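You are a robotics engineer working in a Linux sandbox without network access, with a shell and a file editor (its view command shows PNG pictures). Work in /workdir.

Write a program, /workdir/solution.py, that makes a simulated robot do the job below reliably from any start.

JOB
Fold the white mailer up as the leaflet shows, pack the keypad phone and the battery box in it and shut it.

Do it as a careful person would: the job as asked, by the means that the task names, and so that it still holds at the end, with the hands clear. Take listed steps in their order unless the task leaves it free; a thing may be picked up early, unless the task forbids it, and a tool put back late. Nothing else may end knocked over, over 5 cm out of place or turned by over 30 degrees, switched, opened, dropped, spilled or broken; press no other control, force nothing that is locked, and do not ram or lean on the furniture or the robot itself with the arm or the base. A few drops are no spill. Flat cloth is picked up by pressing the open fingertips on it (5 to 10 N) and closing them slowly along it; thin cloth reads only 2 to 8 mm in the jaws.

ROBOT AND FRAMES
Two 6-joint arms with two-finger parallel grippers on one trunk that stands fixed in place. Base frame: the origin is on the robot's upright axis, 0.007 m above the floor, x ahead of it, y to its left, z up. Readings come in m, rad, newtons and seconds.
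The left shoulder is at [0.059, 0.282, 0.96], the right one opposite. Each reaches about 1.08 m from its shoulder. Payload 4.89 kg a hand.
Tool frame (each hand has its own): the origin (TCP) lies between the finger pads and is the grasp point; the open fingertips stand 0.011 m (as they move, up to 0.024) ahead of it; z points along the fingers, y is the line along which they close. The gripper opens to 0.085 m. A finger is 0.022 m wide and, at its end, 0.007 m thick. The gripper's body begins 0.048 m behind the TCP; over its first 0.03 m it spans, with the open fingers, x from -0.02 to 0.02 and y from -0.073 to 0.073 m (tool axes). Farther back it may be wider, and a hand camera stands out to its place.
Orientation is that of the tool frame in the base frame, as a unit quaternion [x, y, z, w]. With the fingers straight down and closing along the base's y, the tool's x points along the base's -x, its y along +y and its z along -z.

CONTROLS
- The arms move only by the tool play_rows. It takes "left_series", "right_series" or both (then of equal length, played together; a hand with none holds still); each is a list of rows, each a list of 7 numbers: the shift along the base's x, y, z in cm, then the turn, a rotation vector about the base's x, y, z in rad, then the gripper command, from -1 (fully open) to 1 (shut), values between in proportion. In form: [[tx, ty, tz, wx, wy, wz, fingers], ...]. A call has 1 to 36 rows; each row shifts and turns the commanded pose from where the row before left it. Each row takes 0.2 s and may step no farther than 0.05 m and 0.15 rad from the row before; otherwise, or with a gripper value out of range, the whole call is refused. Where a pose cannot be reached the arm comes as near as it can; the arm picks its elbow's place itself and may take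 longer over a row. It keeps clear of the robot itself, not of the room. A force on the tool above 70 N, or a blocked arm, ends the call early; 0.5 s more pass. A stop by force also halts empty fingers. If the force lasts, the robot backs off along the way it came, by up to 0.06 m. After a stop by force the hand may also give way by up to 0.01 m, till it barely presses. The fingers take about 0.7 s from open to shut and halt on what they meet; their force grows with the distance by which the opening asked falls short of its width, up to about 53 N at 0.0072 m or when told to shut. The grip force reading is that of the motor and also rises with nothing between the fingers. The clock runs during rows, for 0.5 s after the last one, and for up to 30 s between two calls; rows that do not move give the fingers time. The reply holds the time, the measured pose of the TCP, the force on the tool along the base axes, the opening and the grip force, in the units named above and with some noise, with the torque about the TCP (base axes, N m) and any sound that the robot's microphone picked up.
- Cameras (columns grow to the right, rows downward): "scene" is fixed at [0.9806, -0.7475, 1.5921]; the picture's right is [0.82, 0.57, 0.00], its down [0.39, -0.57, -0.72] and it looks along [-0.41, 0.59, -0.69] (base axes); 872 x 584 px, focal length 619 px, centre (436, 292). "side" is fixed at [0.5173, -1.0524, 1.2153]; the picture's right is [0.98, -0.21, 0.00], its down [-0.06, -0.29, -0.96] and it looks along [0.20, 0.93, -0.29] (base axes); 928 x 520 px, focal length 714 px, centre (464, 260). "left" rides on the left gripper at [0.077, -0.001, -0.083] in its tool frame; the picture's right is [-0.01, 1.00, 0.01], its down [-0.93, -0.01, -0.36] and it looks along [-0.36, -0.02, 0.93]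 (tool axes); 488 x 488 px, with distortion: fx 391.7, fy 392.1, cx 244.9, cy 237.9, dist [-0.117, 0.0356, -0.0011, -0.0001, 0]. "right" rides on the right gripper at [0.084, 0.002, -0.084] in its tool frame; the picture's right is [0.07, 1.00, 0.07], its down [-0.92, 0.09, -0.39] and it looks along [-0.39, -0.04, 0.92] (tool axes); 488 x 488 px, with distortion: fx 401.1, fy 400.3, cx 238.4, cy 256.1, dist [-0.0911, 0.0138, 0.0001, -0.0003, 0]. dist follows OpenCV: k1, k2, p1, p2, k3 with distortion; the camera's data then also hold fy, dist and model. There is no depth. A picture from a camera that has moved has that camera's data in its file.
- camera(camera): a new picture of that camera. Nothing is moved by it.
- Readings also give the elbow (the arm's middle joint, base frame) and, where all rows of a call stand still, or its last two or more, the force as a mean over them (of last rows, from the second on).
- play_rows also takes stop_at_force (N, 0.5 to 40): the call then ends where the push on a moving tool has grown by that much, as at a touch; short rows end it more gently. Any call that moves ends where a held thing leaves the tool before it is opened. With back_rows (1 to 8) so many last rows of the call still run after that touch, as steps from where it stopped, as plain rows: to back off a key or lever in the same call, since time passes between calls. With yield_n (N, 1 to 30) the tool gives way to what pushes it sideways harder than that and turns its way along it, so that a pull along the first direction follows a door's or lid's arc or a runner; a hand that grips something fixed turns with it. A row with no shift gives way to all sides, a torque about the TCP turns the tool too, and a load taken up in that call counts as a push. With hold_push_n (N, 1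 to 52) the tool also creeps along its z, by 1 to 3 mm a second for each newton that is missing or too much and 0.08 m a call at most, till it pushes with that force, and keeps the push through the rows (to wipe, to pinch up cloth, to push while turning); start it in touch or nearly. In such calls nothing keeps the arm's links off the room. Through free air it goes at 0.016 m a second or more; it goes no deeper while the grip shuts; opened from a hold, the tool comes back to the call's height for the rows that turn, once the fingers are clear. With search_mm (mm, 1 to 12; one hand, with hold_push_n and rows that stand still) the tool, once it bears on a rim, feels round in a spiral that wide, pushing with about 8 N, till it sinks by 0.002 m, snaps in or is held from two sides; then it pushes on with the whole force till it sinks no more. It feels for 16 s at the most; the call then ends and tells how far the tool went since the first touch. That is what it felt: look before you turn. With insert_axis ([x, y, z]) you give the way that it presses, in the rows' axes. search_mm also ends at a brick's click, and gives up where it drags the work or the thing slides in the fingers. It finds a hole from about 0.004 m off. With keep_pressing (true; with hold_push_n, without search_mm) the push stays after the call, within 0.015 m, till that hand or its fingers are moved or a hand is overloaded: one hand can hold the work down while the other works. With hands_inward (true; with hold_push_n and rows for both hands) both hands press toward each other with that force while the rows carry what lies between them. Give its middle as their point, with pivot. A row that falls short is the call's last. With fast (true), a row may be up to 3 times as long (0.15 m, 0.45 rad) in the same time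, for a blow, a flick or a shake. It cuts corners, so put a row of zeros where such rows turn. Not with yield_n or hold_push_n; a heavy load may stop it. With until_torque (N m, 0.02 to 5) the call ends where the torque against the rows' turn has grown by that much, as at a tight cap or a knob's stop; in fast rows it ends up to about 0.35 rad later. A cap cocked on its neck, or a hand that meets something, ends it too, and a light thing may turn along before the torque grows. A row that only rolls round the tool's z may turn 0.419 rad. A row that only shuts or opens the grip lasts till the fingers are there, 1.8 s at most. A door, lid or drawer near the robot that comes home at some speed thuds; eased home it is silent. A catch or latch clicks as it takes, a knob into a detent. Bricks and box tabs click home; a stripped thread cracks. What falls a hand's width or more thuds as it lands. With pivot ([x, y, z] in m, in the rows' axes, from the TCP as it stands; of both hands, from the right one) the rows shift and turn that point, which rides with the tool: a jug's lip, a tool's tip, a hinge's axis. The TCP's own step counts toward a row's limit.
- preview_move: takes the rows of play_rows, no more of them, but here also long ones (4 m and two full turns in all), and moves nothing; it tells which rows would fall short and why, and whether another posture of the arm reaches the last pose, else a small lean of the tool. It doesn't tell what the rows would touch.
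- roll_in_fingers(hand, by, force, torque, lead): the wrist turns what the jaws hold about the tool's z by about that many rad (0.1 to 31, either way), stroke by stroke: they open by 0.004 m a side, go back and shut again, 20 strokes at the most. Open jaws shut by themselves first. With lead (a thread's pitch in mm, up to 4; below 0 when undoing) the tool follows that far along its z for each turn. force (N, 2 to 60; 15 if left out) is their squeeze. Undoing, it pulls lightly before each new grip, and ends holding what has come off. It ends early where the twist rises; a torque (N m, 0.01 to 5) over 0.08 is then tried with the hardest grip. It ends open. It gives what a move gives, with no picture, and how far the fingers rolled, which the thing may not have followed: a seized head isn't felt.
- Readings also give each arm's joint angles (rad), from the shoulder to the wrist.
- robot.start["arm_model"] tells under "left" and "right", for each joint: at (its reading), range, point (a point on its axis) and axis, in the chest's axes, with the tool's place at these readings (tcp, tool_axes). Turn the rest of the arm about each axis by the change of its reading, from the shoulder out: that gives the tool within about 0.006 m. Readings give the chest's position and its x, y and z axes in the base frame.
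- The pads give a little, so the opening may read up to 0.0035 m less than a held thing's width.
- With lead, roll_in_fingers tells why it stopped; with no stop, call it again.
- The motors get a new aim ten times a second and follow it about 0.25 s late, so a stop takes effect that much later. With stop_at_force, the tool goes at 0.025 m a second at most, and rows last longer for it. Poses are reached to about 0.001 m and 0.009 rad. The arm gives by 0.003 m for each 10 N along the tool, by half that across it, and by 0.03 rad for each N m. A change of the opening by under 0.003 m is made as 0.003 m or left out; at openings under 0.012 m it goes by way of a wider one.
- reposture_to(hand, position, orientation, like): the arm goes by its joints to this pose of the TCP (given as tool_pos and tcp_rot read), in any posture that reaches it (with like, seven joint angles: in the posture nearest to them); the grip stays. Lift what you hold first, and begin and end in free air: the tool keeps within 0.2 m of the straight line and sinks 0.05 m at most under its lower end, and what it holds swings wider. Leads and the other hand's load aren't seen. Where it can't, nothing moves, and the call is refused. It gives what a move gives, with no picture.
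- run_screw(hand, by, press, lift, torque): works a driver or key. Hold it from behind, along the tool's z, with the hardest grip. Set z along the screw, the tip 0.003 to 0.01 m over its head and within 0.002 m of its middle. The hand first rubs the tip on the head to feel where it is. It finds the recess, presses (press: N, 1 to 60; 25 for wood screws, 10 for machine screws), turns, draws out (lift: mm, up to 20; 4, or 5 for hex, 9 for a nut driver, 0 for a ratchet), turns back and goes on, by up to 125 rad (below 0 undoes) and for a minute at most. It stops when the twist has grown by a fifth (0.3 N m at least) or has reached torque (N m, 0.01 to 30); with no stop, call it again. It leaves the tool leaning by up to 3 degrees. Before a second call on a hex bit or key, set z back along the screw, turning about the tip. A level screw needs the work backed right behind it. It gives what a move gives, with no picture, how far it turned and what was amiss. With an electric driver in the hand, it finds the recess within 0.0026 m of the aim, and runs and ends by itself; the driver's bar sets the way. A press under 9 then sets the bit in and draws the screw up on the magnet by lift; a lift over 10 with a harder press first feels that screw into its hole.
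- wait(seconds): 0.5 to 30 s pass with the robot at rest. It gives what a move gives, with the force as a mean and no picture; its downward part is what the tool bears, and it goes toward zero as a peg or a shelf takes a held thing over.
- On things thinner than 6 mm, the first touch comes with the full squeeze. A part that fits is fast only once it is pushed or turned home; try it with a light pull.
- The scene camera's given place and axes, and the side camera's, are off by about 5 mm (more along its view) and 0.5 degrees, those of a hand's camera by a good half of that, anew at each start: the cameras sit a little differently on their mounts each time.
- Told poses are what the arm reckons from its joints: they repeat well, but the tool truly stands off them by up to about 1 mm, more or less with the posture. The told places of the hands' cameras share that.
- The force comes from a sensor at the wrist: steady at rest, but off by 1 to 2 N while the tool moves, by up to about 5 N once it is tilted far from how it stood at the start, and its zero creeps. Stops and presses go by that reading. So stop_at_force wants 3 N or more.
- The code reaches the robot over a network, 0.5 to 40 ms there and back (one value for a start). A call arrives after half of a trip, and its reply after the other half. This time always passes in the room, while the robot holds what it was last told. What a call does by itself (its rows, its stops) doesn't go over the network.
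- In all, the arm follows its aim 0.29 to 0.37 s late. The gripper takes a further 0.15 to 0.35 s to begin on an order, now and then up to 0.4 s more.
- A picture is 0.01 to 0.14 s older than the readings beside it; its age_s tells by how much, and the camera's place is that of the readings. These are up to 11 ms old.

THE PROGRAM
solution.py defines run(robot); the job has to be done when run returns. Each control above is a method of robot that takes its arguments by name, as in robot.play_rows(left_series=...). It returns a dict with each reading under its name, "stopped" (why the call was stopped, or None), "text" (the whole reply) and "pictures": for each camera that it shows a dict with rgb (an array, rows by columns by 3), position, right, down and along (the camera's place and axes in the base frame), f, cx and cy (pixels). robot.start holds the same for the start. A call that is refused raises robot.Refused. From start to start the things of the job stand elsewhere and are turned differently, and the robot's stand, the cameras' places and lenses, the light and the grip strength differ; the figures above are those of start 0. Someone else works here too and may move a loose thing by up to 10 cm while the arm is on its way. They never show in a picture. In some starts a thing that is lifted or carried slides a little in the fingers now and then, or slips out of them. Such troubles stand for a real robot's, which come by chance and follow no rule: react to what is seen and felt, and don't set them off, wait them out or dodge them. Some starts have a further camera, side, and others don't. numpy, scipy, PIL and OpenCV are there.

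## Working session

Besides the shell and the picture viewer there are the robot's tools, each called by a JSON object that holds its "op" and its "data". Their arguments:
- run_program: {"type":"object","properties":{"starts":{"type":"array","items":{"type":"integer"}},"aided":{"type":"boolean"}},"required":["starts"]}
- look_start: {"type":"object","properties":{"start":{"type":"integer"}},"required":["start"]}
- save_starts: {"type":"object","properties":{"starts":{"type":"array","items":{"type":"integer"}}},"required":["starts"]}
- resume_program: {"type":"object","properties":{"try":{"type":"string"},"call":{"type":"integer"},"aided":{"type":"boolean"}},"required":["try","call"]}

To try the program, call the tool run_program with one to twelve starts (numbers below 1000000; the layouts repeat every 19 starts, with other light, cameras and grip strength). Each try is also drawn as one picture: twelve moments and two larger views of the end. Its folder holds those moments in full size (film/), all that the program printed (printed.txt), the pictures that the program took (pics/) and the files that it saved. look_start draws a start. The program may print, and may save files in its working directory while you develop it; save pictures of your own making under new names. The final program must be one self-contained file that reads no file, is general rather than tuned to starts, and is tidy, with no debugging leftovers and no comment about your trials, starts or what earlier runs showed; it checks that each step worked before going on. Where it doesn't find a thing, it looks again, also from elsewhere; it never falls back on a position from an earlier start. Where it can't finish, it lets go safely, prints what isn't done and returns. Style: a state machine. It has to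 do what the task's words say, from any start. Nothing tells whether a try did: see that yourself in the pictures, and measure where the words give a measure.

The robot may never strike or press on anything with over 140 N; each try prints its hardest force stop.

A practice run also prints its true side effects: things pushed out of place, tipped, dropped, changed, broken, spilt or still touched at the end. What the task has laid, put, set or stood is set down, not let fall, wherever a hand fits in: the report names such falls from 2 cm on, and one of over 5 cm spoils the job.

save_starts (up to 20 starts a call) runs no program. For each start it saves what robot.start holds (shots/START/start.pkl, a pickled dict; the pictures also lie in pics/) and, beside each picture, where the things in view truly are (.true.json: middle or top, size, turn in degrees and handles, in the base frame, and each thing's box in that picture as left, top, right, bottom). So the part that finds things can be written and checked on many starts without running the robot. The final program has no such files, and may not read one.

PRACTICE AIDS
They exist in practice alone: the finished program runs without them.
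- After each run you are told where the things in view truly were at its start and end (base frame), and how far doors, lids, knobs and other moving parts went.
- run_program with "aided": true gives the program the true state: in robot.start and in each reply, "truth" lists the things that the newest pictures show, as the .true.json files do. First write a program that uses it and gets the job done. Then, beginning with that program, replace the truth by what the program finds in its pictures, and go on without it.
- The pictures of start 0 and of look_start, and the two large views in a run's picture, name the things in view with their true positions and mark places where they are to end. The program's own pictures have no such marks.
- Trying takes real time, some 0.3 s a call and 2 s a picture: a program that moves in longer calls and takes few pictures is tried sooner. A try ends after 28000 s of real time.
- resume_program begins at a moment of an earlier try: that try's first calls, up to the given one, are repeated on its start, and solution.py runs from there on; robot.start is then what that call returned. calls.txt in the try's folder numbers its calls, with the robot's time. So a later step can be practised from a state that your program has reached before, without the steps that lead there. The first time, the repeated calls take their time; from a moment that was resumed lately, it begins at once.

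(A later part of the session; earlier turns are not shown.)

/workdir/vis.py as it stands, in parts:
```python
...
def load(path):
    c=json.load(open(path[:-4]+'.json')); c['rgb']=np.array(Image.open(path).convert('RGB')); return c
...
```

```bash
cd /workdir && ls && cat dev.py && cat vis.py && cat mont.py && cat solution.py
```

```text
__pycache__
dev.py
lay.py
mont.py
pics
runs
shots
solution.py
start0
v
vis.py
import numpy as np, pickle, json
np.set_printoptions(suppress=True)
from scipy.spatial.transform import Rotation as Rot
def U(v): v=np.array(v,float); return v/np.linalg.norm(v)
def frame(z,x):
    z=U(z); x=np.array(x,float); x=U(x-z*(x@z)); return Rot.from_matrix(np.c_[x,np.cross(z,x),z])
def tipahead(w):
    return np.interp(w,[0,0.02,0.04,0.06,0.085],[0.024,0.0238,0.022,0.0185,0.011])
SHORT={'front wall':'F','back wall':'B','lid':'L','tuck flap':'T','left front ear':'lfe','right front ear':'rfe','left back ear':'lbe','right back ear':'rbe','left outer wall':'lo','right outer wall':'ro','left wall top':'lt','right wall top':'rt','left inner wall':'li','right inner wall':'ri','left lid wing':'lw','right lid wing':'rw'}
class Dev:
    def __init__(s,robot):
        s.r=robot; s.last=robot.start; s.T={}; s.take(robot.start)
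        s.cur={}; s.w={}
        for h in('left','right'): s.sync(h); s.w[h]=s.last[h+'_width'] if s.last[h+'_width']>0.005 else 0
    def sync(s,h): s.cur[h]=(np.array(s.last[h+'_tool_pos']),Rot.from_quat(s.last[h+'_tcp_rot']))
    def take(s,r):
        if 'left_tool_pos' in r: s.last=r
        s.fresh={t['name']:t for t in r.get('truth',[])}; s.T.update(s.fresh)
    def setframe(s,z=None):
        m=s.T['white mailer']; s.o=np.array([*m['centre'][:2],m['foot_top_z'][0] if z is None else z]); s.R=Rot.from_euler('z',m['yaw'],degrees=True)
    def W(s,p): return s.o+s.R.apply(np.array(p)/1000)
    def M(s,p): return s.R.inv().apply(np.array(p)-s.o)*1000
    def pose(s,tip,z=(0,0,-1),x=(1,0,0),w=0):
        R=s.R*frame(z,x); return (s.W(tip)-R.apply([0,0,tipahead(w/1000)]),R,w/1000)
    def tip(s,h):
        R=Rot.from_quat(s.last[h+'_tcp_rot']); return s.M(np.array(s.last[h+'_tool_pos'])+R.apply([0,0,tipahead(s.last[h+'_width'])]))
    def rows(s,h,poses,v,wv):
        p0,R0=s.cur[h]; w0=s.w[h]; out=[]
        for p,R,w in poses:
            d=p-p0; a=(R*R0.inv()).as_rotvec(); n=int(max(np.linalg.norm(d)/(v*.2),np.linalg.norm(a)/(wv*.2)))+1
            out+=[[*map(float,d/n*100),*map(float,a/n),float(np.clip(1-2*(w0+(w-w0)*(k+1)/n)/0.085,-1,1))] for k in range(n)]
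            p0,R0,w0=p,R,w
        s.cur[h]=(p0,R0); s.w[h]=w0
        return out
    def go(s,h,*poses,v=0.2,wv=0.7,still=0,tag='',**kw):
        rows=s.rows(h,poses,v,wv); rows+=[[0]*6+[float(1-2*s.w[h]/0.085)]]*still
        for i in range(0,len(rows),36):
            r=s.r.play_rows(**{h+'_series':rows[i:i+36]},**kw); s.take(r)
            if r['stopped'] or 'hold_push_n' in kw: s.sync(h)
            if r['stopped']: break
        s.log(h,tag); return r
    def log(s,h,tag=''):
        r=s.last; f=s.R.inv().apply(r[h+'_wrist_force']); m=s.T['white mailer']
        ang=' '.join(f"{v}={s.fresh['white mailer '+k]['now']:.0f}" for k,v in SHORT.items() if 'white mailer '+k in s.fresh and abs(s.fresh['white mailer '+k]['now'])>0.5)
        extra=[l for l in r['text'].split('\n') if not l.startswith(('left','right','chest','t:'))]
        dy=(m['yaw']-s.R.as_euler('zyx',degrees=True)[0]+180)%360-180
        print(f"{r['t']:.0f} {tag} {h[0]} tip{np.round(s.tip(h),1)} w{r[h+'_width']*1000:.0f} F{np.round(f,1)} box{np.round(s.M(m['centre'])).astype(int)} {dy:.0f}/{m['tilt']} | {ang}",*[e[:250] for e in extra])
    def cam(s,c):
        r=s.r.camera(camera=c); s.take(r); return r['pictures'][c]
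    def wait(s,t,h='right'):
        s.take(s.r.wait(seconds=t)); s.log(h,'wait')
import numpy as np, cv2, json, pickle
from PIL import Image
def load(path):
    c=json.load(open(path[:-4]+'.json')); c['rgb']=np.array(Image.open(path).convert('RGB')); return c
def project(c,P):
    P=np.asarray(P,float)-np.array(c['position'])
    x=P@np.array(c['right']);y=P@np.array(c['down']);z=P@np.array(c['along'])
    z=np.maximum(z,1e-4); x=x/z;y=y/z
    if 'dist' in c:
        k1,k2,p1,p2,k3=c['dist']; r2=np.minimum(x*x+y*y,2.0); g=1+k1*r2+k2*r2*r2+k3*r2**3
        x,y=x*g+2*p1*x*y+p2*(r2+2*x*x),y*g+p1*(r2+2*y*y)+2*p2*x*y
    return np.stack([c['f']*x+c['cx'],c.get('fy',c['f'])*y+c['cy']],-1)
def ortho(c,o,yaw,xr,yr,res):
    xs=np.arange(xr[0],xr[1],res);ys=np.arange(yr[1],yr[0],-res)
    X,Y=np.meshgrid(xs,ys);cs,sn=np.cos(yaw),np.sin(yaw)
    P=np.stack([o[0]+cs*X-sn*Y,o[1]+sn*X+cs*Y,o[2]+0*X],-1)
    uv=project(c,P).astype(np.float32)-0.5
    return cv2.remap(c['rgb'],uv[...,0],uv[...,1],cv2.INTER_CUBIC)
def grid(im,xr,yr,res,step=0.01):
    im=im.copy(); ov=im.copy()
    for k in range(int(np.ceil(xr[0]/step)),int(xr[1]/step)+1):
        u=int(round((k*step-xr[0])/res)); cv2.line(ov,(u,0),(u,im.shape[0]),(0,0,255) if k%5 else (255,0,0),1)
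    for k in range(int(np.ceil(yr[0]/step)),int(yr[1]/step)+1):
        v=int(round((yr[1]-k*step)/res)); cv2.line(ov,(0,v),(im.shape[1],v),(0,0,255) if k%5 else (255,0,0),1)
    im=cv2.addWeighted(im,0.7,ov,0.3,0)
    for k in range(int(np.ceil(xr[0]/step)),int(xr[1]/step)+1):
        if k%2==0: cv2.putText(im,str(round(k*step*1000)),(int((k*step-xr[0])/res)+1,12),0,0.4,(0,255,255))
    for k in range(int(np.ceil(yr[0]/step)),int(yr[1]/step)+1):
        if k%2==0: cv2.putText(im,str(round(k*step*1000)),(1,int((yr[1]-k*step)/res)-1),0,0.4,(0,255,255))
    return im
import sys
from PIL import Image, ImageDraw
def mont(files,out,cols=3,scale=1.0,crop=None):
    ims=[Image.open(f).convert('RGB') for f in files]
    if crop: ims=[i.crop(crop) for i in ims]
    ims=[i.resize((int(i.width*scale),int(i.height*scale)),Image.LANCZOS) for i in ims]
    w=max(i.width for i in ims);h=max(i.height for i in ims)
    rows=(len(ims)+cols-1)//cols
    W=Image.new('RGB',(w*cols,h*rows))
    for j,(i,f) in enumerate(zip(ims,files)):
        ImageDraw.Draw(i).text((3,3),f.split('/')[-1],fill=(255,0,0))
        W.paste(i,((j%cols)*w,(j//cols)*h))
    W.save(out)
if __name__=='__main__':
    a=sys.argv[1:]
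    crop=None
    if ',' in a[2]: crop=tuple(map(int,a[2].split(','))); a.pop(2)
    mont(a[2:],'/workdir/v/o.png',int(a[0]),float(a[1]),crop)
import sys; sys.path.insert(0,'/workdir')
from dev import *
def run(robot):
    sys.stdout=open('log.txt','w',buffering=1)
    d=Dev(robot); d.cam('scene'); d.setframe(); P=d.pose
    X=(0,-1,0)
    def edge(a,off=0,dz=-15):
        r=np.radians(a); return P((40,-54-11-59*np.cos(r)-1.5*np.sin(r)-off,max(1,59*np.sin(r)+dz)),x=X,w=0)
    def face(a):
        r=np.radians(a); return P((40,-54-10-45*np.cos(r)-1.5*np.sin(r),45*np.sin(r)),x=X,w=0)
    d.go('right',P((30,-135,40),x=X,w=0))
    for t in ([],[5],[10],[20],[30,10],[30,30,20],[30]*5):
        a=126
        a0=d.T['white mailer front wall']['now']
        d.go('right',edge(min(a0,80),5))
        path=[edge(b) if b<=90 else face(b) for b in np.linspace(a0,a,7)]
        d.go('right',*path,v=0.04,still=3,tag=f'a{a}')
        for x in t: d.wait(x)
        d.go('right',*path[::-1],edge(min(a0,80),5),v=0.05,still=3,tag='rel')
    for k in range(4): d.wait(30)
    d.cam('scene')
```

View /workdir/start0/pics/000_scene.png

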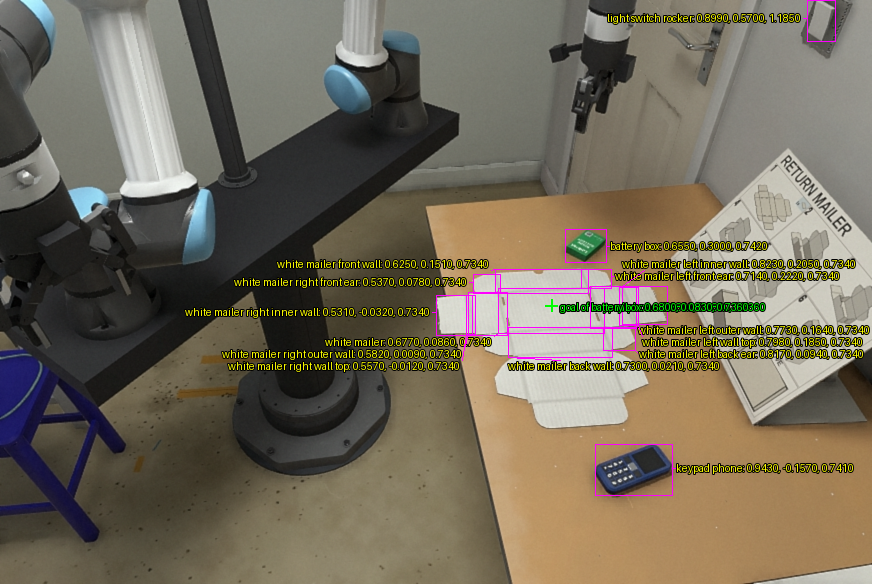

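```bash
cd /workdir && cat lay.py && python3 lay.py && ls v | head -50 && ls runs && python3 -c "
import pickle,json
s=pickle.load(open('shots/0/start.pkl','rb'))
print(s.keys())
print(json.dumps(s['arm_model'],indent=None))
print({k:(v if k!='rgb' else v.shape) for k,v in s['pictures']['left'].items()})
print(s['text'])
"; cat shots/0/pics/000_scene.true.json | head -c 3000
```

```text
from vis import *
ims=[]
for i in range(19):
    c=load(f'shots/{i}/pics/000_scene.png')
    m=[t for t in json.load(open(f'shots/{i}/pics/000_scene.true.json'))['things'] if t['name']=='white mailer'][0]
    xr=(-0.8,1.0);yr=(0,1.4);res=0.005
    im=ortho(c,(0,0,m['foot_top_z'][0]),-np.pi/2,xr,yr,res).copy()
    px=lambda x,y:(int((-y-xr[0])/res),int((yr[1]-x)/res))
    for s in(1,-1):
        cv2.circle(im,px(.06,.42*s),4,(255,0,0),-1); cv2.circle(im,px(.06,.42*s),int(.9/res),(255,0,0),1)
    cv2.putText(im,str(i),(5,20),0,0.7,(255,255,0),2)
    ims.append(im)
ims.append(ims[0]*0)
Image.fromarray(np.vstack([np.hstack(ims[k:k+5]) for k in range(0,20,5)])).save('v/o.png')
m0.png
m1.png
m2.png
o.png
o1.png
002_start0
003_start2
004_start2
005_start2
006_start2
007_start2
008_start2
009_start2
010_start2
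011_start2
012_start2
dict_keys(['stopped', 'text', 't', 'left_tool_pos', 'left_tcp_rot', 'left_wrist_force', 'left_torque', 'left_width', 'left_grasp_force', 'left_joint angles', 'left_elbow', 'right_tool_pos', 'right_tcp_rot', 'right_wrist_force', 'right_torque', 'right_width', 'right_grasp_force', 'right_joint angles', 'right_elbow', 'chest position', 'chest axes', 'pictures', 'arm_model'])
{"left": {"at": [0.00524, 0.18727, 0.0, 1.62612, 1.81462, 1.57062, 0.00506], "range": [[-2.96706, 2.96706], [-1.65806, 1.95477], [0.0, 0.0], [0.03491, 2.86234], [-1.15192, 4.76475], [-2.96706, 2.96706], [-3.05433, 3.05433]], "point": [[0.06, 0.42, 0.0], [0.0593, 0.282, 0.0], [0.0593, 0.282, 0.0], [0.1391, 0.4126, 0.4176], [0.5196, 0.4106, 0.3234], [0.519, 0.2836, 0.3234], [0.6191, 0.2831, 0.2235]], "axis": [[0.0, 0.0, -1.0], [0.0052, 1.0, 0.0], [0.0, 0.0, 0.0], [0.0052, 1.0, 0.0], [-0.0052, -1.0, 0.0], [1.0, -0.0052, 0.0012], [-0.0012, 0.0001, 1.0]], "slides": [false, false, false, false, false, false, false], "tcp": [0.6193, 0.2831, 0.0815], "tool_axes": [[-1.0, 0.0001, -0.0012], [0.0001, 1.0, -0.0001], [0.0012, -0.0001, -1.0]]}, "right": {"at": [-0.76952, -0.30875, 0.0, 1.86209, 1.55509, 1.57115, -0.76986], "range": [[-2.96706, 2.96706], [-1.65806, 1.95477], [0.0, 0.0], [0.03491, 2.86234], [-1.15192, 4.76475], [-2.96706, 2.96706], [-3.05433, 3.05433]], "point": [[0.06, -0.42, 0.0], [0.156, -0.3209, 0.0], [0.156, -0.3209, 0.0], [-0.0279, -0.3251, 0.4049], [0.2536, -0.5978, 0.4117], [0.342, -0.5066, 0.4117], [0.4139, -0.5763, 0.3119]], "axis": [[0.0, 0.0, 1.0], [0.6958, 0.7183, 0.0], [0.0, 0.0, 0.0], [0.6958, 0.7183, 0.0], [-0.6958, -0.7183, 0.0], [-0.7183, 0.6958, -0.0017], [0.001, -0.0014, -1.0]], "slides": [false, false, false, false, false, false, false], "tcp": [0.414, -0.5765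, 0.1699], "tool_axes": [[-1.0, -0.0004, -0.001], [-0.0004, 1.0, -0.0014], [0.001, -0.0014, -1.0]]}}
{'position': array([0.5409, 0.2817, 1.1237]), 'right': array([ 0.0113,  0.9998, -0.0116]), 'down': array([ 0.9318, -0.0064,  0.3628]), 'along': array([ 0.3626, -0.0149, -0.9319]), 'f': 391.7, 'cx': 244.9, 'cy': 237.9, 'fy': 392.1, 'dist': array([-1.17e-01,  3.56e-02, -1.10e-03, -1.00e-04,  0.00e+00]), 'model': 'radial', 'age_s': 0.044, 'rgb': (488, 488, 3)}
t: 0.0
left_tool_pos: [0.6191, 0.2829, 1.0416]
left_tcp_rot: [0.0, 1.0, 0.0, 0.001]
left_wrist_force: [0.0, 0.0, 0.0]
left_torque: [0.0, 0.0, 0.0]
left_width: 0.085
left_grasp_force: 0.0
left_joint angles: [0.005, 0.187, 0.0, 1.627, 1.815, 1.571, 0.005]
left_elbow: [0.1388, 0.4129, 1.378]
right_tool_pos: [0.4141, -0.5767, 1.1299]
right_tcp_rot: [0.0, 1.0, -0.001, 0.001]
right_wrist_force: [0.0, 0.0, 0.0]
right_torque: [0.0, 0.0, 0.0]
right_width: 0.085
right_grasp_force: 0.2
right_joint angles: [-0.77, -0.309, 0.0, 1.862, 1.555, 1.571, -0.77]
right_elbow: [-0.028, -0.3249, 1.365]
chest position: [0.0, 0.0001, 0.9601]
chest axes: [[1.0, -0.0002, 0.0], [0.0002, 1.0, 0.0], [0.0, 0.0, 1.0]]
{"time_s": 0.0, "things": [{"name": "white mailer", "centre": [0.677, 0.086, 0.734], "size": [0.186, 0.108, 0.003], "yaw": -141.0, "tilt": 0, "foot_top_z": [0.733, 0.736], "box": [498, 288, 604, 333]}, {"name": "keypad phone", "centre": [0.943, -0.157, 0.741], "size": [0.048, 0.115, 0.017], "yaw": -34.0, "tilt": 0, "foot_top_z": [0.733, 0.75], "box": [595, 444, 672, 495]}, {"name": "white mailer inside", "top": [0.68, 0.083, 0.736], "size": [0.142, 0.081], "yaw": -141.0}, {"name": "battery box", "centre": [0.655, 0.3, 0.742], "size": [0.05, 0.081, 0.019], "yaw": 172.0, "tilt": 0, "foot_top_z": [0.733, 0.751], "box": [565, 229, 606, 262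]}, {"name": "white mailer left front ear", "centre": [0.714, 0.222, 0.734], "handles": [[0.73, 0.23, 0.734]], "moves": "turns", "axis": [0.63, -0.78, 0.0], "pivot": [0.694, 0.208, 0.734], "now": -0.0, "shut_open": [90.0, 0.0], "box": [581, 269, 611, 288]}, {"name": "white mailer front wall", "centre": [0.625, 0.151, 0.734], "moves": "turns", "axis": [0.78, 0.63, 0.0], "pivot": [0.643, 0.128, 0.734], "now": 0.0, "shut_open": [90.0, 0.0], "box": [495, 269, 588, 293]}, {"name": "white mailer left outer wall", "centre": [0.773, 0.164, 0.734], "moves": "turns", "axis": [0.63, -0.78, 0.0], "pivot": [0.75, 0.145, 0.734], "now": -0.0, "shut_open": [90.0, 0.0], "box": [590, 286, 636, 328]}, {"name": "white mailer left wall top", "centre": [0.798, 0.185, 0.734], "moves": "turns", "axis": [0.63, -0.78, 0.0], "pivot": [0.796, 0.182, 0.734], "now": 0.0, "shut_open": [90.0, 0.0], "box": [619, 287, 638, 325]}, {"name": "white mailer left inner wall", "centre": [0.823, 0.205, 0.734], "handles": [[0.84, 0.218, 0.734]], "moves": "turns", "axis": [0.63, -0.78, 0.0], "pivot": [0.801, 0.187, 0.734], "now": 0.0, "shut_open": [90.0, 0.0], "box": [622, 286, 667, 324]}, {"name": "white mailer right front ear", "centre": [0.537, 0.078, 0.734], "handles": [[0.526, 0.064, 0.734]], "moves": "turns", "axis": [-0.63, 0.78, 0.0], "pivot": [0.555, 0.095, 0.734], "now": -0.0, "shut_open": [90.0, 0.0], "box": [473, 274, 500, 293]}, {"name": "white mailer left back ear", "centre": [0.817, 0.094, 0.734], "handles": [[0.829, 0.109, 0.734]], "moves": "turns", "axis": [0.63, -0.78, 0.0], "pivot": [0.8, 0.078, 0.734], "now": 0.0, "shut_open": [90.0, 0.0], "box": [603, 327, 635, 350]}, {"name": "white mailer right outer wall", "centre": [0.582, 0.009, 0.734], "moves": "turns", "axis": [-0.63, 0.78, 0.0], "pivot":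 [0.605, 0.027, 0.734], "now": -0.0, "shut_open": [90.0, 0.0], "box": [468, 292, 507, 335]}, {"name": "white mailer back wall", "centre": [0.73, 0.021, 0.734], "moves": "turns", "axis": [-0.78, -0.63, 0.0], "pivot": [0.712, 0.044, 0.734], "now": -0.0, "shut_open": [90.0, 0.0], "box": [508, 327, 612, 357]}, {"name": "light switch rocker", "centre": [0.899, 0.57, 1.185], "handles": [[0.9, 0.571, 1.165]], "moves": "turns", "axis": [0.68, -0.73, 0.0], "pivot": [0.9, 0.571, 1.186], "now": 7.0, "shut_open": [-7.0, 7.0], "box": [807, 0, 835, 41]}, {"name"
```

View /workdir/v/o.png

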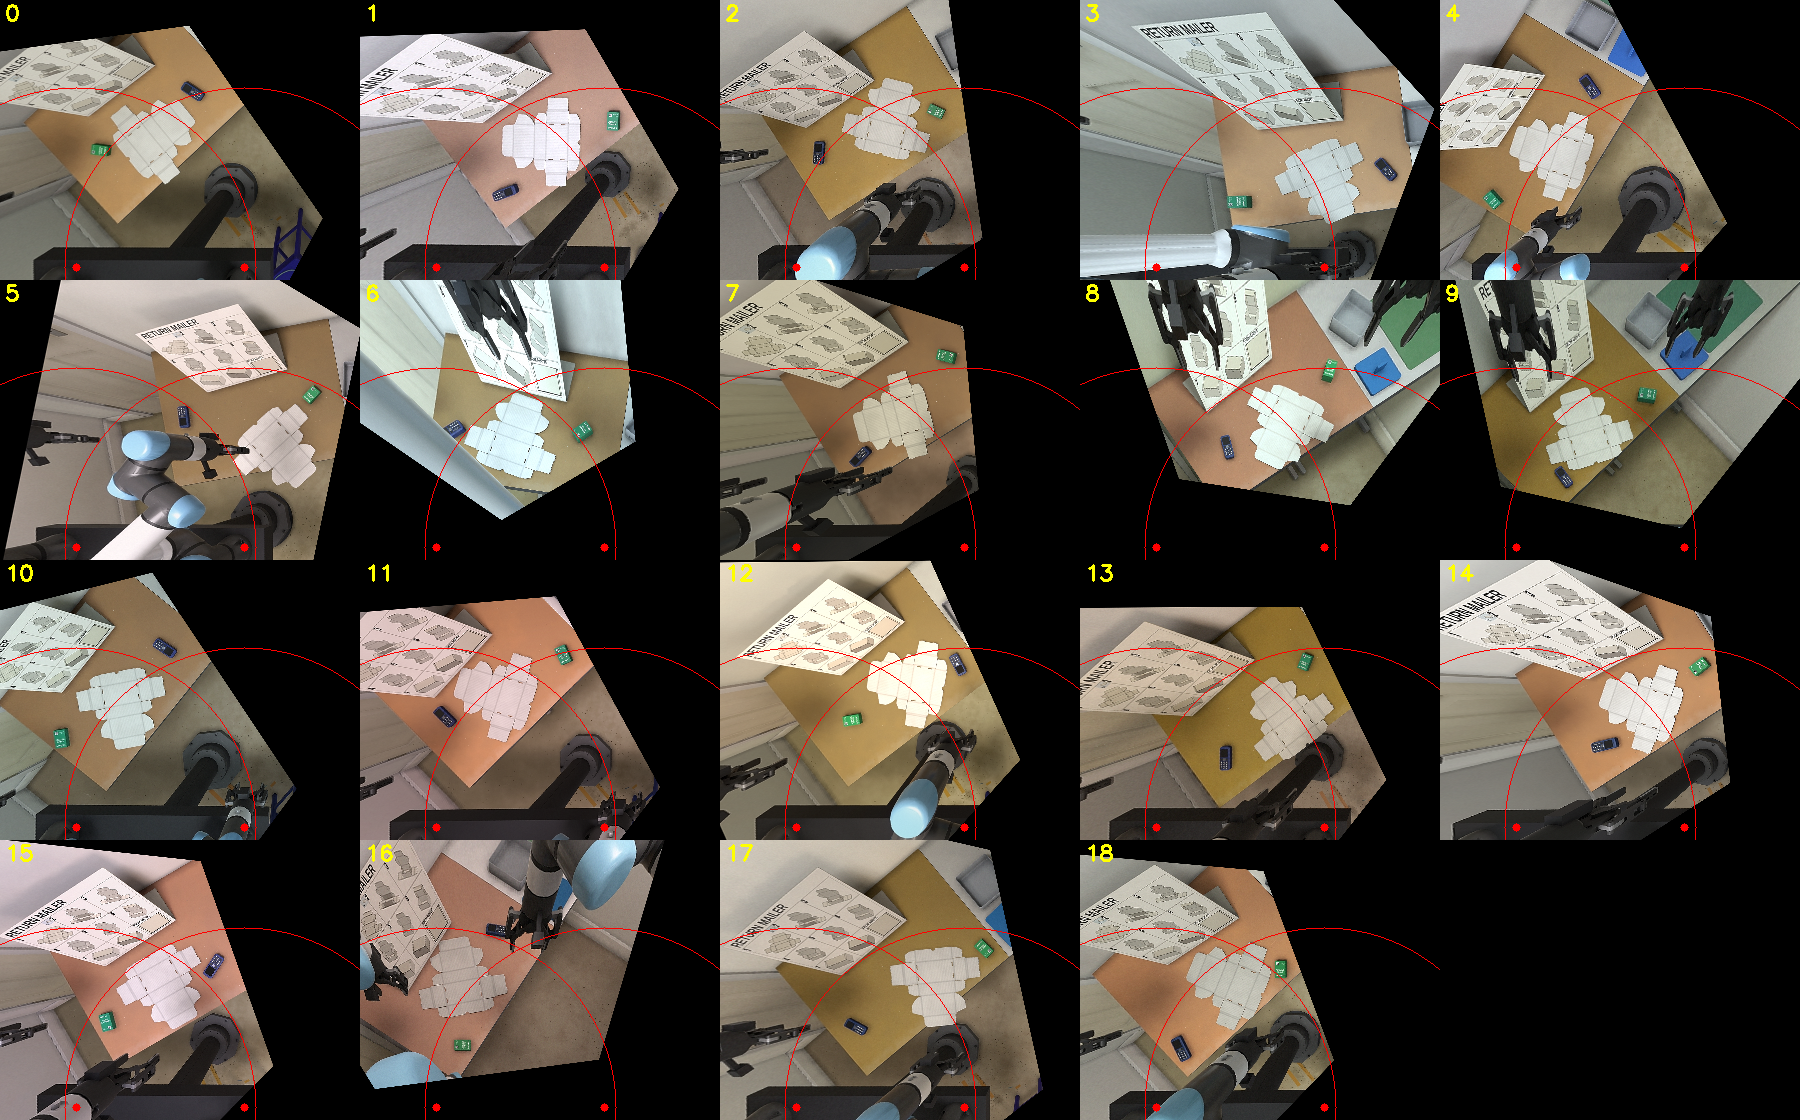

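```bash
cd /workdir && python3 - <<'E'
import json
for i in range(19):
    T={t['name']:t for t in json.load(open(f'shots/{i}/pics/000_scene.true.json'))['things']}
    print(i,*[(n[:3],T[n]['centre'][:2],T[n]['yaw']) for n in ('white mailer','keypad phone','battery box') if n in T])
E
```

```text
0 ('whi', [0.677, 0.086], -141.0) ('key', [0.943, -0.157], -34.0) ('bat', [0.655, 0.3], 172.0)
1 ('whi', [0.698, -0.191], -1.0) ('key', [0.451, 0.052], -159.0) ('bat', [0.806, -0.473], 88.0)
2 ('whi', [0.732, -0.029], -105.0) ('key', [0.637, 0.305], -95.0) ('bat', [0.839, -0.286], 155.0)
3 ('whi', [0.553, -0.416], 114.0) ('key', [0.547, -0.746], -49.0) ('bat', [0.386, -0.04], -178.0)
4 ('whi', [0.637, 0.159], -18.0) ('key', [0.981, 0.038], -55.0) ('bat', [0.431, 0.506], 133.0)
5 ('whi', [0.593, -0.541], 132.0) ('key', [0.706, -0.107], 97.0) ('bat', [0.815, -0.754], 47.0)
6 ('whi', [0.551, 0.033], -110.0) ('key', [0.63, 0.306], 33.0) ('bat', [0.631, -0.318], -145.0)
7 ('whi', [0.731, -0.131], 14.0) ('key', [0.525, 0.102], 46.0) ('bat', [1.02, -0.339], -15.0)
8 ('whi', [0.725, -0.241], 65.0) ('key', [0.555, 0.069], -75.0) ('bat', [0.935, -0.427], 74.0)
9 ('whi', [0.593, 0.061], -72.0) ('key', [0.413, 0.19], -54.0) ('bat', [0.822, -0.224], 171.0)
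10 ('whi', [0.727, 0.19], 101.0) ('key', [0.957, -0.03], 146.0) ('bat', [0.507, 0.475], 99.0)
11 ('whi', [0.721, 0.044], -17.0) ('key', [0.631, 0.356], -45.0) ('bat', [0.931, -0.228], 113.0)
12 ('whi', [0.78, -0.203], -10.0) ('key', [0.882, -0.388], 118.0) ('bat', [0.605, 0.142], -171.0)
13 ('whi', [0.578, -0.27], -53.0) ('key', [0.429, 0.064], -90.0) ('bat', [0.905, -0.33], 69.0)
14 ('whi', [0.656, -0.272], -19.0) ('key', [0.483, -0.034], -167.0) ('bat', [0.866, -0.502], -142.0)
15 ('whi', [0.719, 0.017], 120.0) ('key', [0.768, -0.261], 57.0) ('bat', [0.491, 0.265], -75.0)
16 ('whi', [0.648, 0.277], -80.0) ('key', [0.948, 0.108], -10.0) ('bat', [0.376, 0.281], 179.0)
17 ('whi', [0.739, -0.286], 96.0) ('key', [0.468, 0.098], -28.0) ('bat', [0.852, -0.528], -44.0)
18 ('whi', [0.678, -0.005], -23.0) ('key', [0.375, 0.291], -64.0) ('bat', [0.762, -0.203], 90.0)
```

```bash
cd /workdir && ls runs/*/pics | head -80 && python3 - <<'E'
import pickle,numpy as np
for i in range(39):
    s=pickle.load(open(f'shots/{i}/start.pkl','rb'))
    print(i,np.round(s['left_tool_pos'],2),np.round(s['right_tool_pos'],2),np.round(s['left_tcp_rot'],1),np.round(s['right_tcp_rot'],1),np.round(s['pictures']['scene']['position'],2),np.round(s['pictures']['side']['position'],2) if 'side' in s['pictures'] else '')
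E
python3 mont.py 2 1.6 start0/pics/000_left.png shots/4/pics/000_left.png
```

```text
runs/002_start0/pics:
000_left.json
000_left.png
000_right.json
000_right.png
000_scene.json
000_scene.png
000_side.json
000_side.png
002_left.json
002_left.png
004_left.json
004_left.png
007_left.json
007_left.png
009_left.json
009_left.png
011_left.json
011_left.png
014_left.json
014_left.png
016_left.json
016_left.png
018_left.json
018_left.png
020_left.json
020_left.png

runs/003_start2/pics:
000_left.json
000_left.png
000_right.json
000_right.png
000_scene.json
000_scene.png
000_side.json
000_side.png
004_left.json
004_left.png
006_left.json
006_left.png
008_left.json
008_left.png
011_left.json
011_left.png
013_left.json
013_left.png
015_left.json
015_left.png
055_scene.json
055_scene.png
067_scene.json
067_scene.png
096_scene.json
096_scene.png

runs/004_start2/pics:
000_left.json
000_left.png
000_right.json
000_right.png
000_scene.json
000_scene.png
000_side.json
000_side.png
028_scene.json
028_scene.png
058_scene.json
058_scene.png

runs/005_start2/pics:
000_left.json
000_left.png
000_right.json
000_right.png
000_scene.json
000_scene.png
000_side.json
000_side.png
023_scene.json
0 [0.62 0.28 1.04] [ 0.41 -0.58  1.13] [0. 1. 0. 0.] [ 0.  1. -0.  0.] [ 0.98 -0.75  1.59] [ 0.52 -1.05  1.22]
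1 [0.55 0.09 1.02] [ 0.57 -0.46  1.05] [0. 1. 0. 0.] [ 0.  1. -0.  0.] [ 1.02 -0.84  1.41] [ 0.51 -1.03  1.17]
2 [0.69 0.32 0.99] [ 0.58 -0.27  1.06] [ 0.  1. -0.  0.] [0. 1. 0. 0.] [ 0.82 -0.52  1.62] [0.1  0.58 1.17]
3 [ 0.56 -0.04  1.07] [ 0.15 -0.8   1.07] [0. 1. 0. 0.] [0. 1. 0. 0.] [ 0.26 -1.15  1.48] [-0.37 -1.41  1.14]
4 [0.58 0.55 1.03] [ 0.56 -0.05  1.04] [0. 1. 0. 0.] [0. 1. 0. 0.] [ 1.23 -0.77  2.12] [ 0.81 -0.66  1.17]
5 [ 0.56 -0.03  1.03] [ 0.52 -0.6   1.03] [-0.  1.  0.  0.] [-0.  1.  0.  0.] [ 0.48 -1.27  1.86] [ 0.24 -1.23  1.21]
6 [0.67 0.36 0.98] [ 0.61 -0.18  0.97] [-0.  1.  0.  0.] [0. 1. 0. 0.] [-0.02 -0.48  1.32] [0.4  0.83 1.14]
7 [0.55 0.13 1.01] [ 0.58 -0.31  1.02] [0. 1. 0. 0.] [0. 1. 0. 0.] [ 0.8  -0.86  1.44] [ 0.46 -1.68  1.41]
8 [0.55 0.09 1.02] [ 0.55 -0.39  1.06] [0. 1. 0. 0.] [0. 1. 0. 0.] [ 0.01 -0.07  1.37] [ 0.72 -1.32  1.36]
9 [0.5  0.25 1.06] [ 0.67 -0.22  1.  ] [0. 1. 0. 0.] [0. 1. 0. 0.] [-0.04  0.12  1.46] [ 0.83 -1.15  1.33]
10 [0.44 0.41 1.05] [ 0.45 -0.51  1.01] [0. 1. 0. 0.] [0. 1. 0. 0.] [ 1.06 -0.71  1.93] [ 0.81 -0.88  1.27]
11 [0.52 0.2  1.05] [ 0.42 -0.59  0.99] [0. 1. 0. 0.] [0. 1. 0. 0.] [ 0.9  -0.73  1.61] [-0.3  -0.18  1.25]
12 [0.59 0.15 1.03] [ 0.66 -0.46  0.97] [0. 1. 0. 0.] [0. 1. 0. 0.] [ 0.98 -0.65  1.57] [ 1.03 -1.3   1.14]
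13 [0.56 0.06 1.08] [ 0.48 -0.42  1.02] [0. 1. 0. 0.] [-0.  1.  0.  0.] [ 0.87 -0.8   1.48] [0.15 0.5  1.27]
14 [0.56 0.05 1.03] [ 0.46 -0.53  1.02] [-0.  1.  0.  0.] [-0.  1.  0.  0.] [ 0.75 -0.99  1.37] [ 0.3  -1.38  1.26]
15 [0.59 0.27 1.01] [ 0.53 -0.17  1.09] [0. 1. 0. 0.] [0. 1. 0. 0.] [ 0.85 -0.56  1.54] [ 0.64 -1.17  1.24]
16 [0.47 0.49 1.01] [0.56 0.03 1.08] [0. 1. 0. 0.] [0. 1. 0. 0.] [0.07 0.15 1.59] [ 0.99 -0.62  1.08]
17 [0.56 0.03 1.02] [ 0.45 -0.48  0.99] [0. 1. 0. 0.] [ 0.  1.  0. -0.] [ 0.78 -0.82  1.61] [ 1.16 -1.37  1.1 ]
18 [0.6  0.25 1.01] [ 0.59 -0.26  0.98] [0. 1. 0. 0.] [-0.  1.  0.  0.] [ 0.87 -0.55  1.5 ] [-0.08  0.56  1.23]
19 [0.64 0.3  0.99] [ 0.53 -0.18  1.01] [0. 1. 0. 0.] [0. 1. 0. 0.] [ 1.12 -0.89  1.5 ] [0.1  0.49 1.06]
20 [0.62 0.11 1.04] [ 0.56 -0.52  1.07] [0. 1. 0. 0.] [ 0.  1. -0.  0.] [ 0.99 -1.07  1.73] [ 0.98 -1.01  1.06]
21 [0.51 0.24 1.05] [ 0.58 -0.29  1.  ] [0. 1. 0. 0.] [ 0.  1.  0. -0.] [ 0.94 -0.74  1.33] [-0.14  0.15  1.14]
22 [ 0.47 -0.06  0.98] [ 0.42 -0.48  1.06] [0. 1. 0. 0.] [-0.  1.  0.  0.] [ 0.16 -1.11  1.41] [ 0.29 -1.64  1.15]
23 [0.52 0.41 1.  ] [ 0.43 -0.51  1.03] [0. 1. 0. 0.] [ 0.  1.  0. -0.] [ 1.07 -0.66  1.47] [ 1.46 -0.22  1.26]
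24 [ 0.56 -0.04  0.97] [ 0.39 -0.6   1.  ] [0. 1. 0. 0.] [-0.  1.  0. -0.] [ 0.52 -1.    1.63] [0.17 0.37 1.05]
25 [0.59 0.21 0.97] [ 0.7  -0.22  0.97] [0. 1. 0. 0.] [0. 1. 0. 0.] [0.92 0.62 1.42] [0.36 0.83 1.09]
26 [0.55 0.09 1.06] [ 0.64 -0.42  1.06] [0. 1. 0. 0.] [0. 1. 0. 0.] [ 0.91 -0.84  1.44] [ 0.57 -1.32  1.28]
27 [0.55 0.11 1.  ] [ 0.59 -0.56  1.01] [0. 1. 0. 0.] [0. 1. 0. 0.] [0.09 0.02 1.47] [ 1.05 -0.98  1.09]
28 [0.61 0.36 1.02] [ 0.41 -0.6   1.05] [0. 1. 0. 0.] [0. 1. 0. 0.] [ 0.81 -0.75  1.6 ] [ 0.66 -1.37  1.29]
29 [0.6  0.52 1.07] [ 0.55 -0.12  1.03] [0. 1. 0. 0.] [0. 1. 0. 0.] [ 1.19 -0.9   2.03] [ 1.16 -0.49  1.21]
30 [0.65 0.39 1.  ] [ 0.51 -0.23  1.08] [0. 1. 0. 0.] [0. 1. 0. 0.] [0.16 0.21 1.54] [ 1.07 -0.74  1.21]
31 [0.55 0.11 1.08] [ 0.59 -0.44  1.06] [0. 1. 0. 0.] [0. 1. 0. 0.] [ 0.88 -0.78  1.47] [-0.06  0.15  1.2 ]
32 [0.66 0.06 0.99] [ 0.53 -0.57  1.08] [0. 1. 0. 0.] [-0.  1.  0.  0.] [ 0.87 -1.11  1.69] [-0.15  0.13  1.28]
33 [0.64 0.06 0.98] [ 0.56 -0.53  1.03] [0. 1. 0. 0.] [0. 1. 0. 0.] [ 0.03 -0.05  1.46] [ 0.46 -1.1   1.04]
34 [0.61 0.29 1.09] [ 0.58 -0.2   1.04] [0. 1. 0. 0.] [0. 1. 0. 0.] [ 0.46 -0.72  1.36] [ 1.04 -1.11  1.21]
35 [0.54 0.45 1.08] [ 0.56 -0.02  1.07] [0. 1. 0. 0.] [0. 1. 0. 0.] [0.11 0.11 1.62] [ 1.13 -0.54  1.1 ]
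36 [0.56 0.08 1.01] [ 0.55 -0.42  1.05] [0. 1. 0. 0.] [0. 1. 0. 0.] [ 1.   -0.86  1.49] [ 0.56 -1.39  1.42]
37 [0.63 0.25 0.98] [ 0.72 -0.31  0.98] [0. 1. 0. 0.] [0. 1. 0. 0.] [ 0.77 -1.36  1.71] [ 0.73 -0.81  1.07]
38 [0.63 0.3  1.06] [ 0.58 -0.23  1.04] [0. 1. 0. 0.] [0. 1. 0. 0.] [ 0.91 -0.41  1.57] [0.14 0.47 1.19]
```

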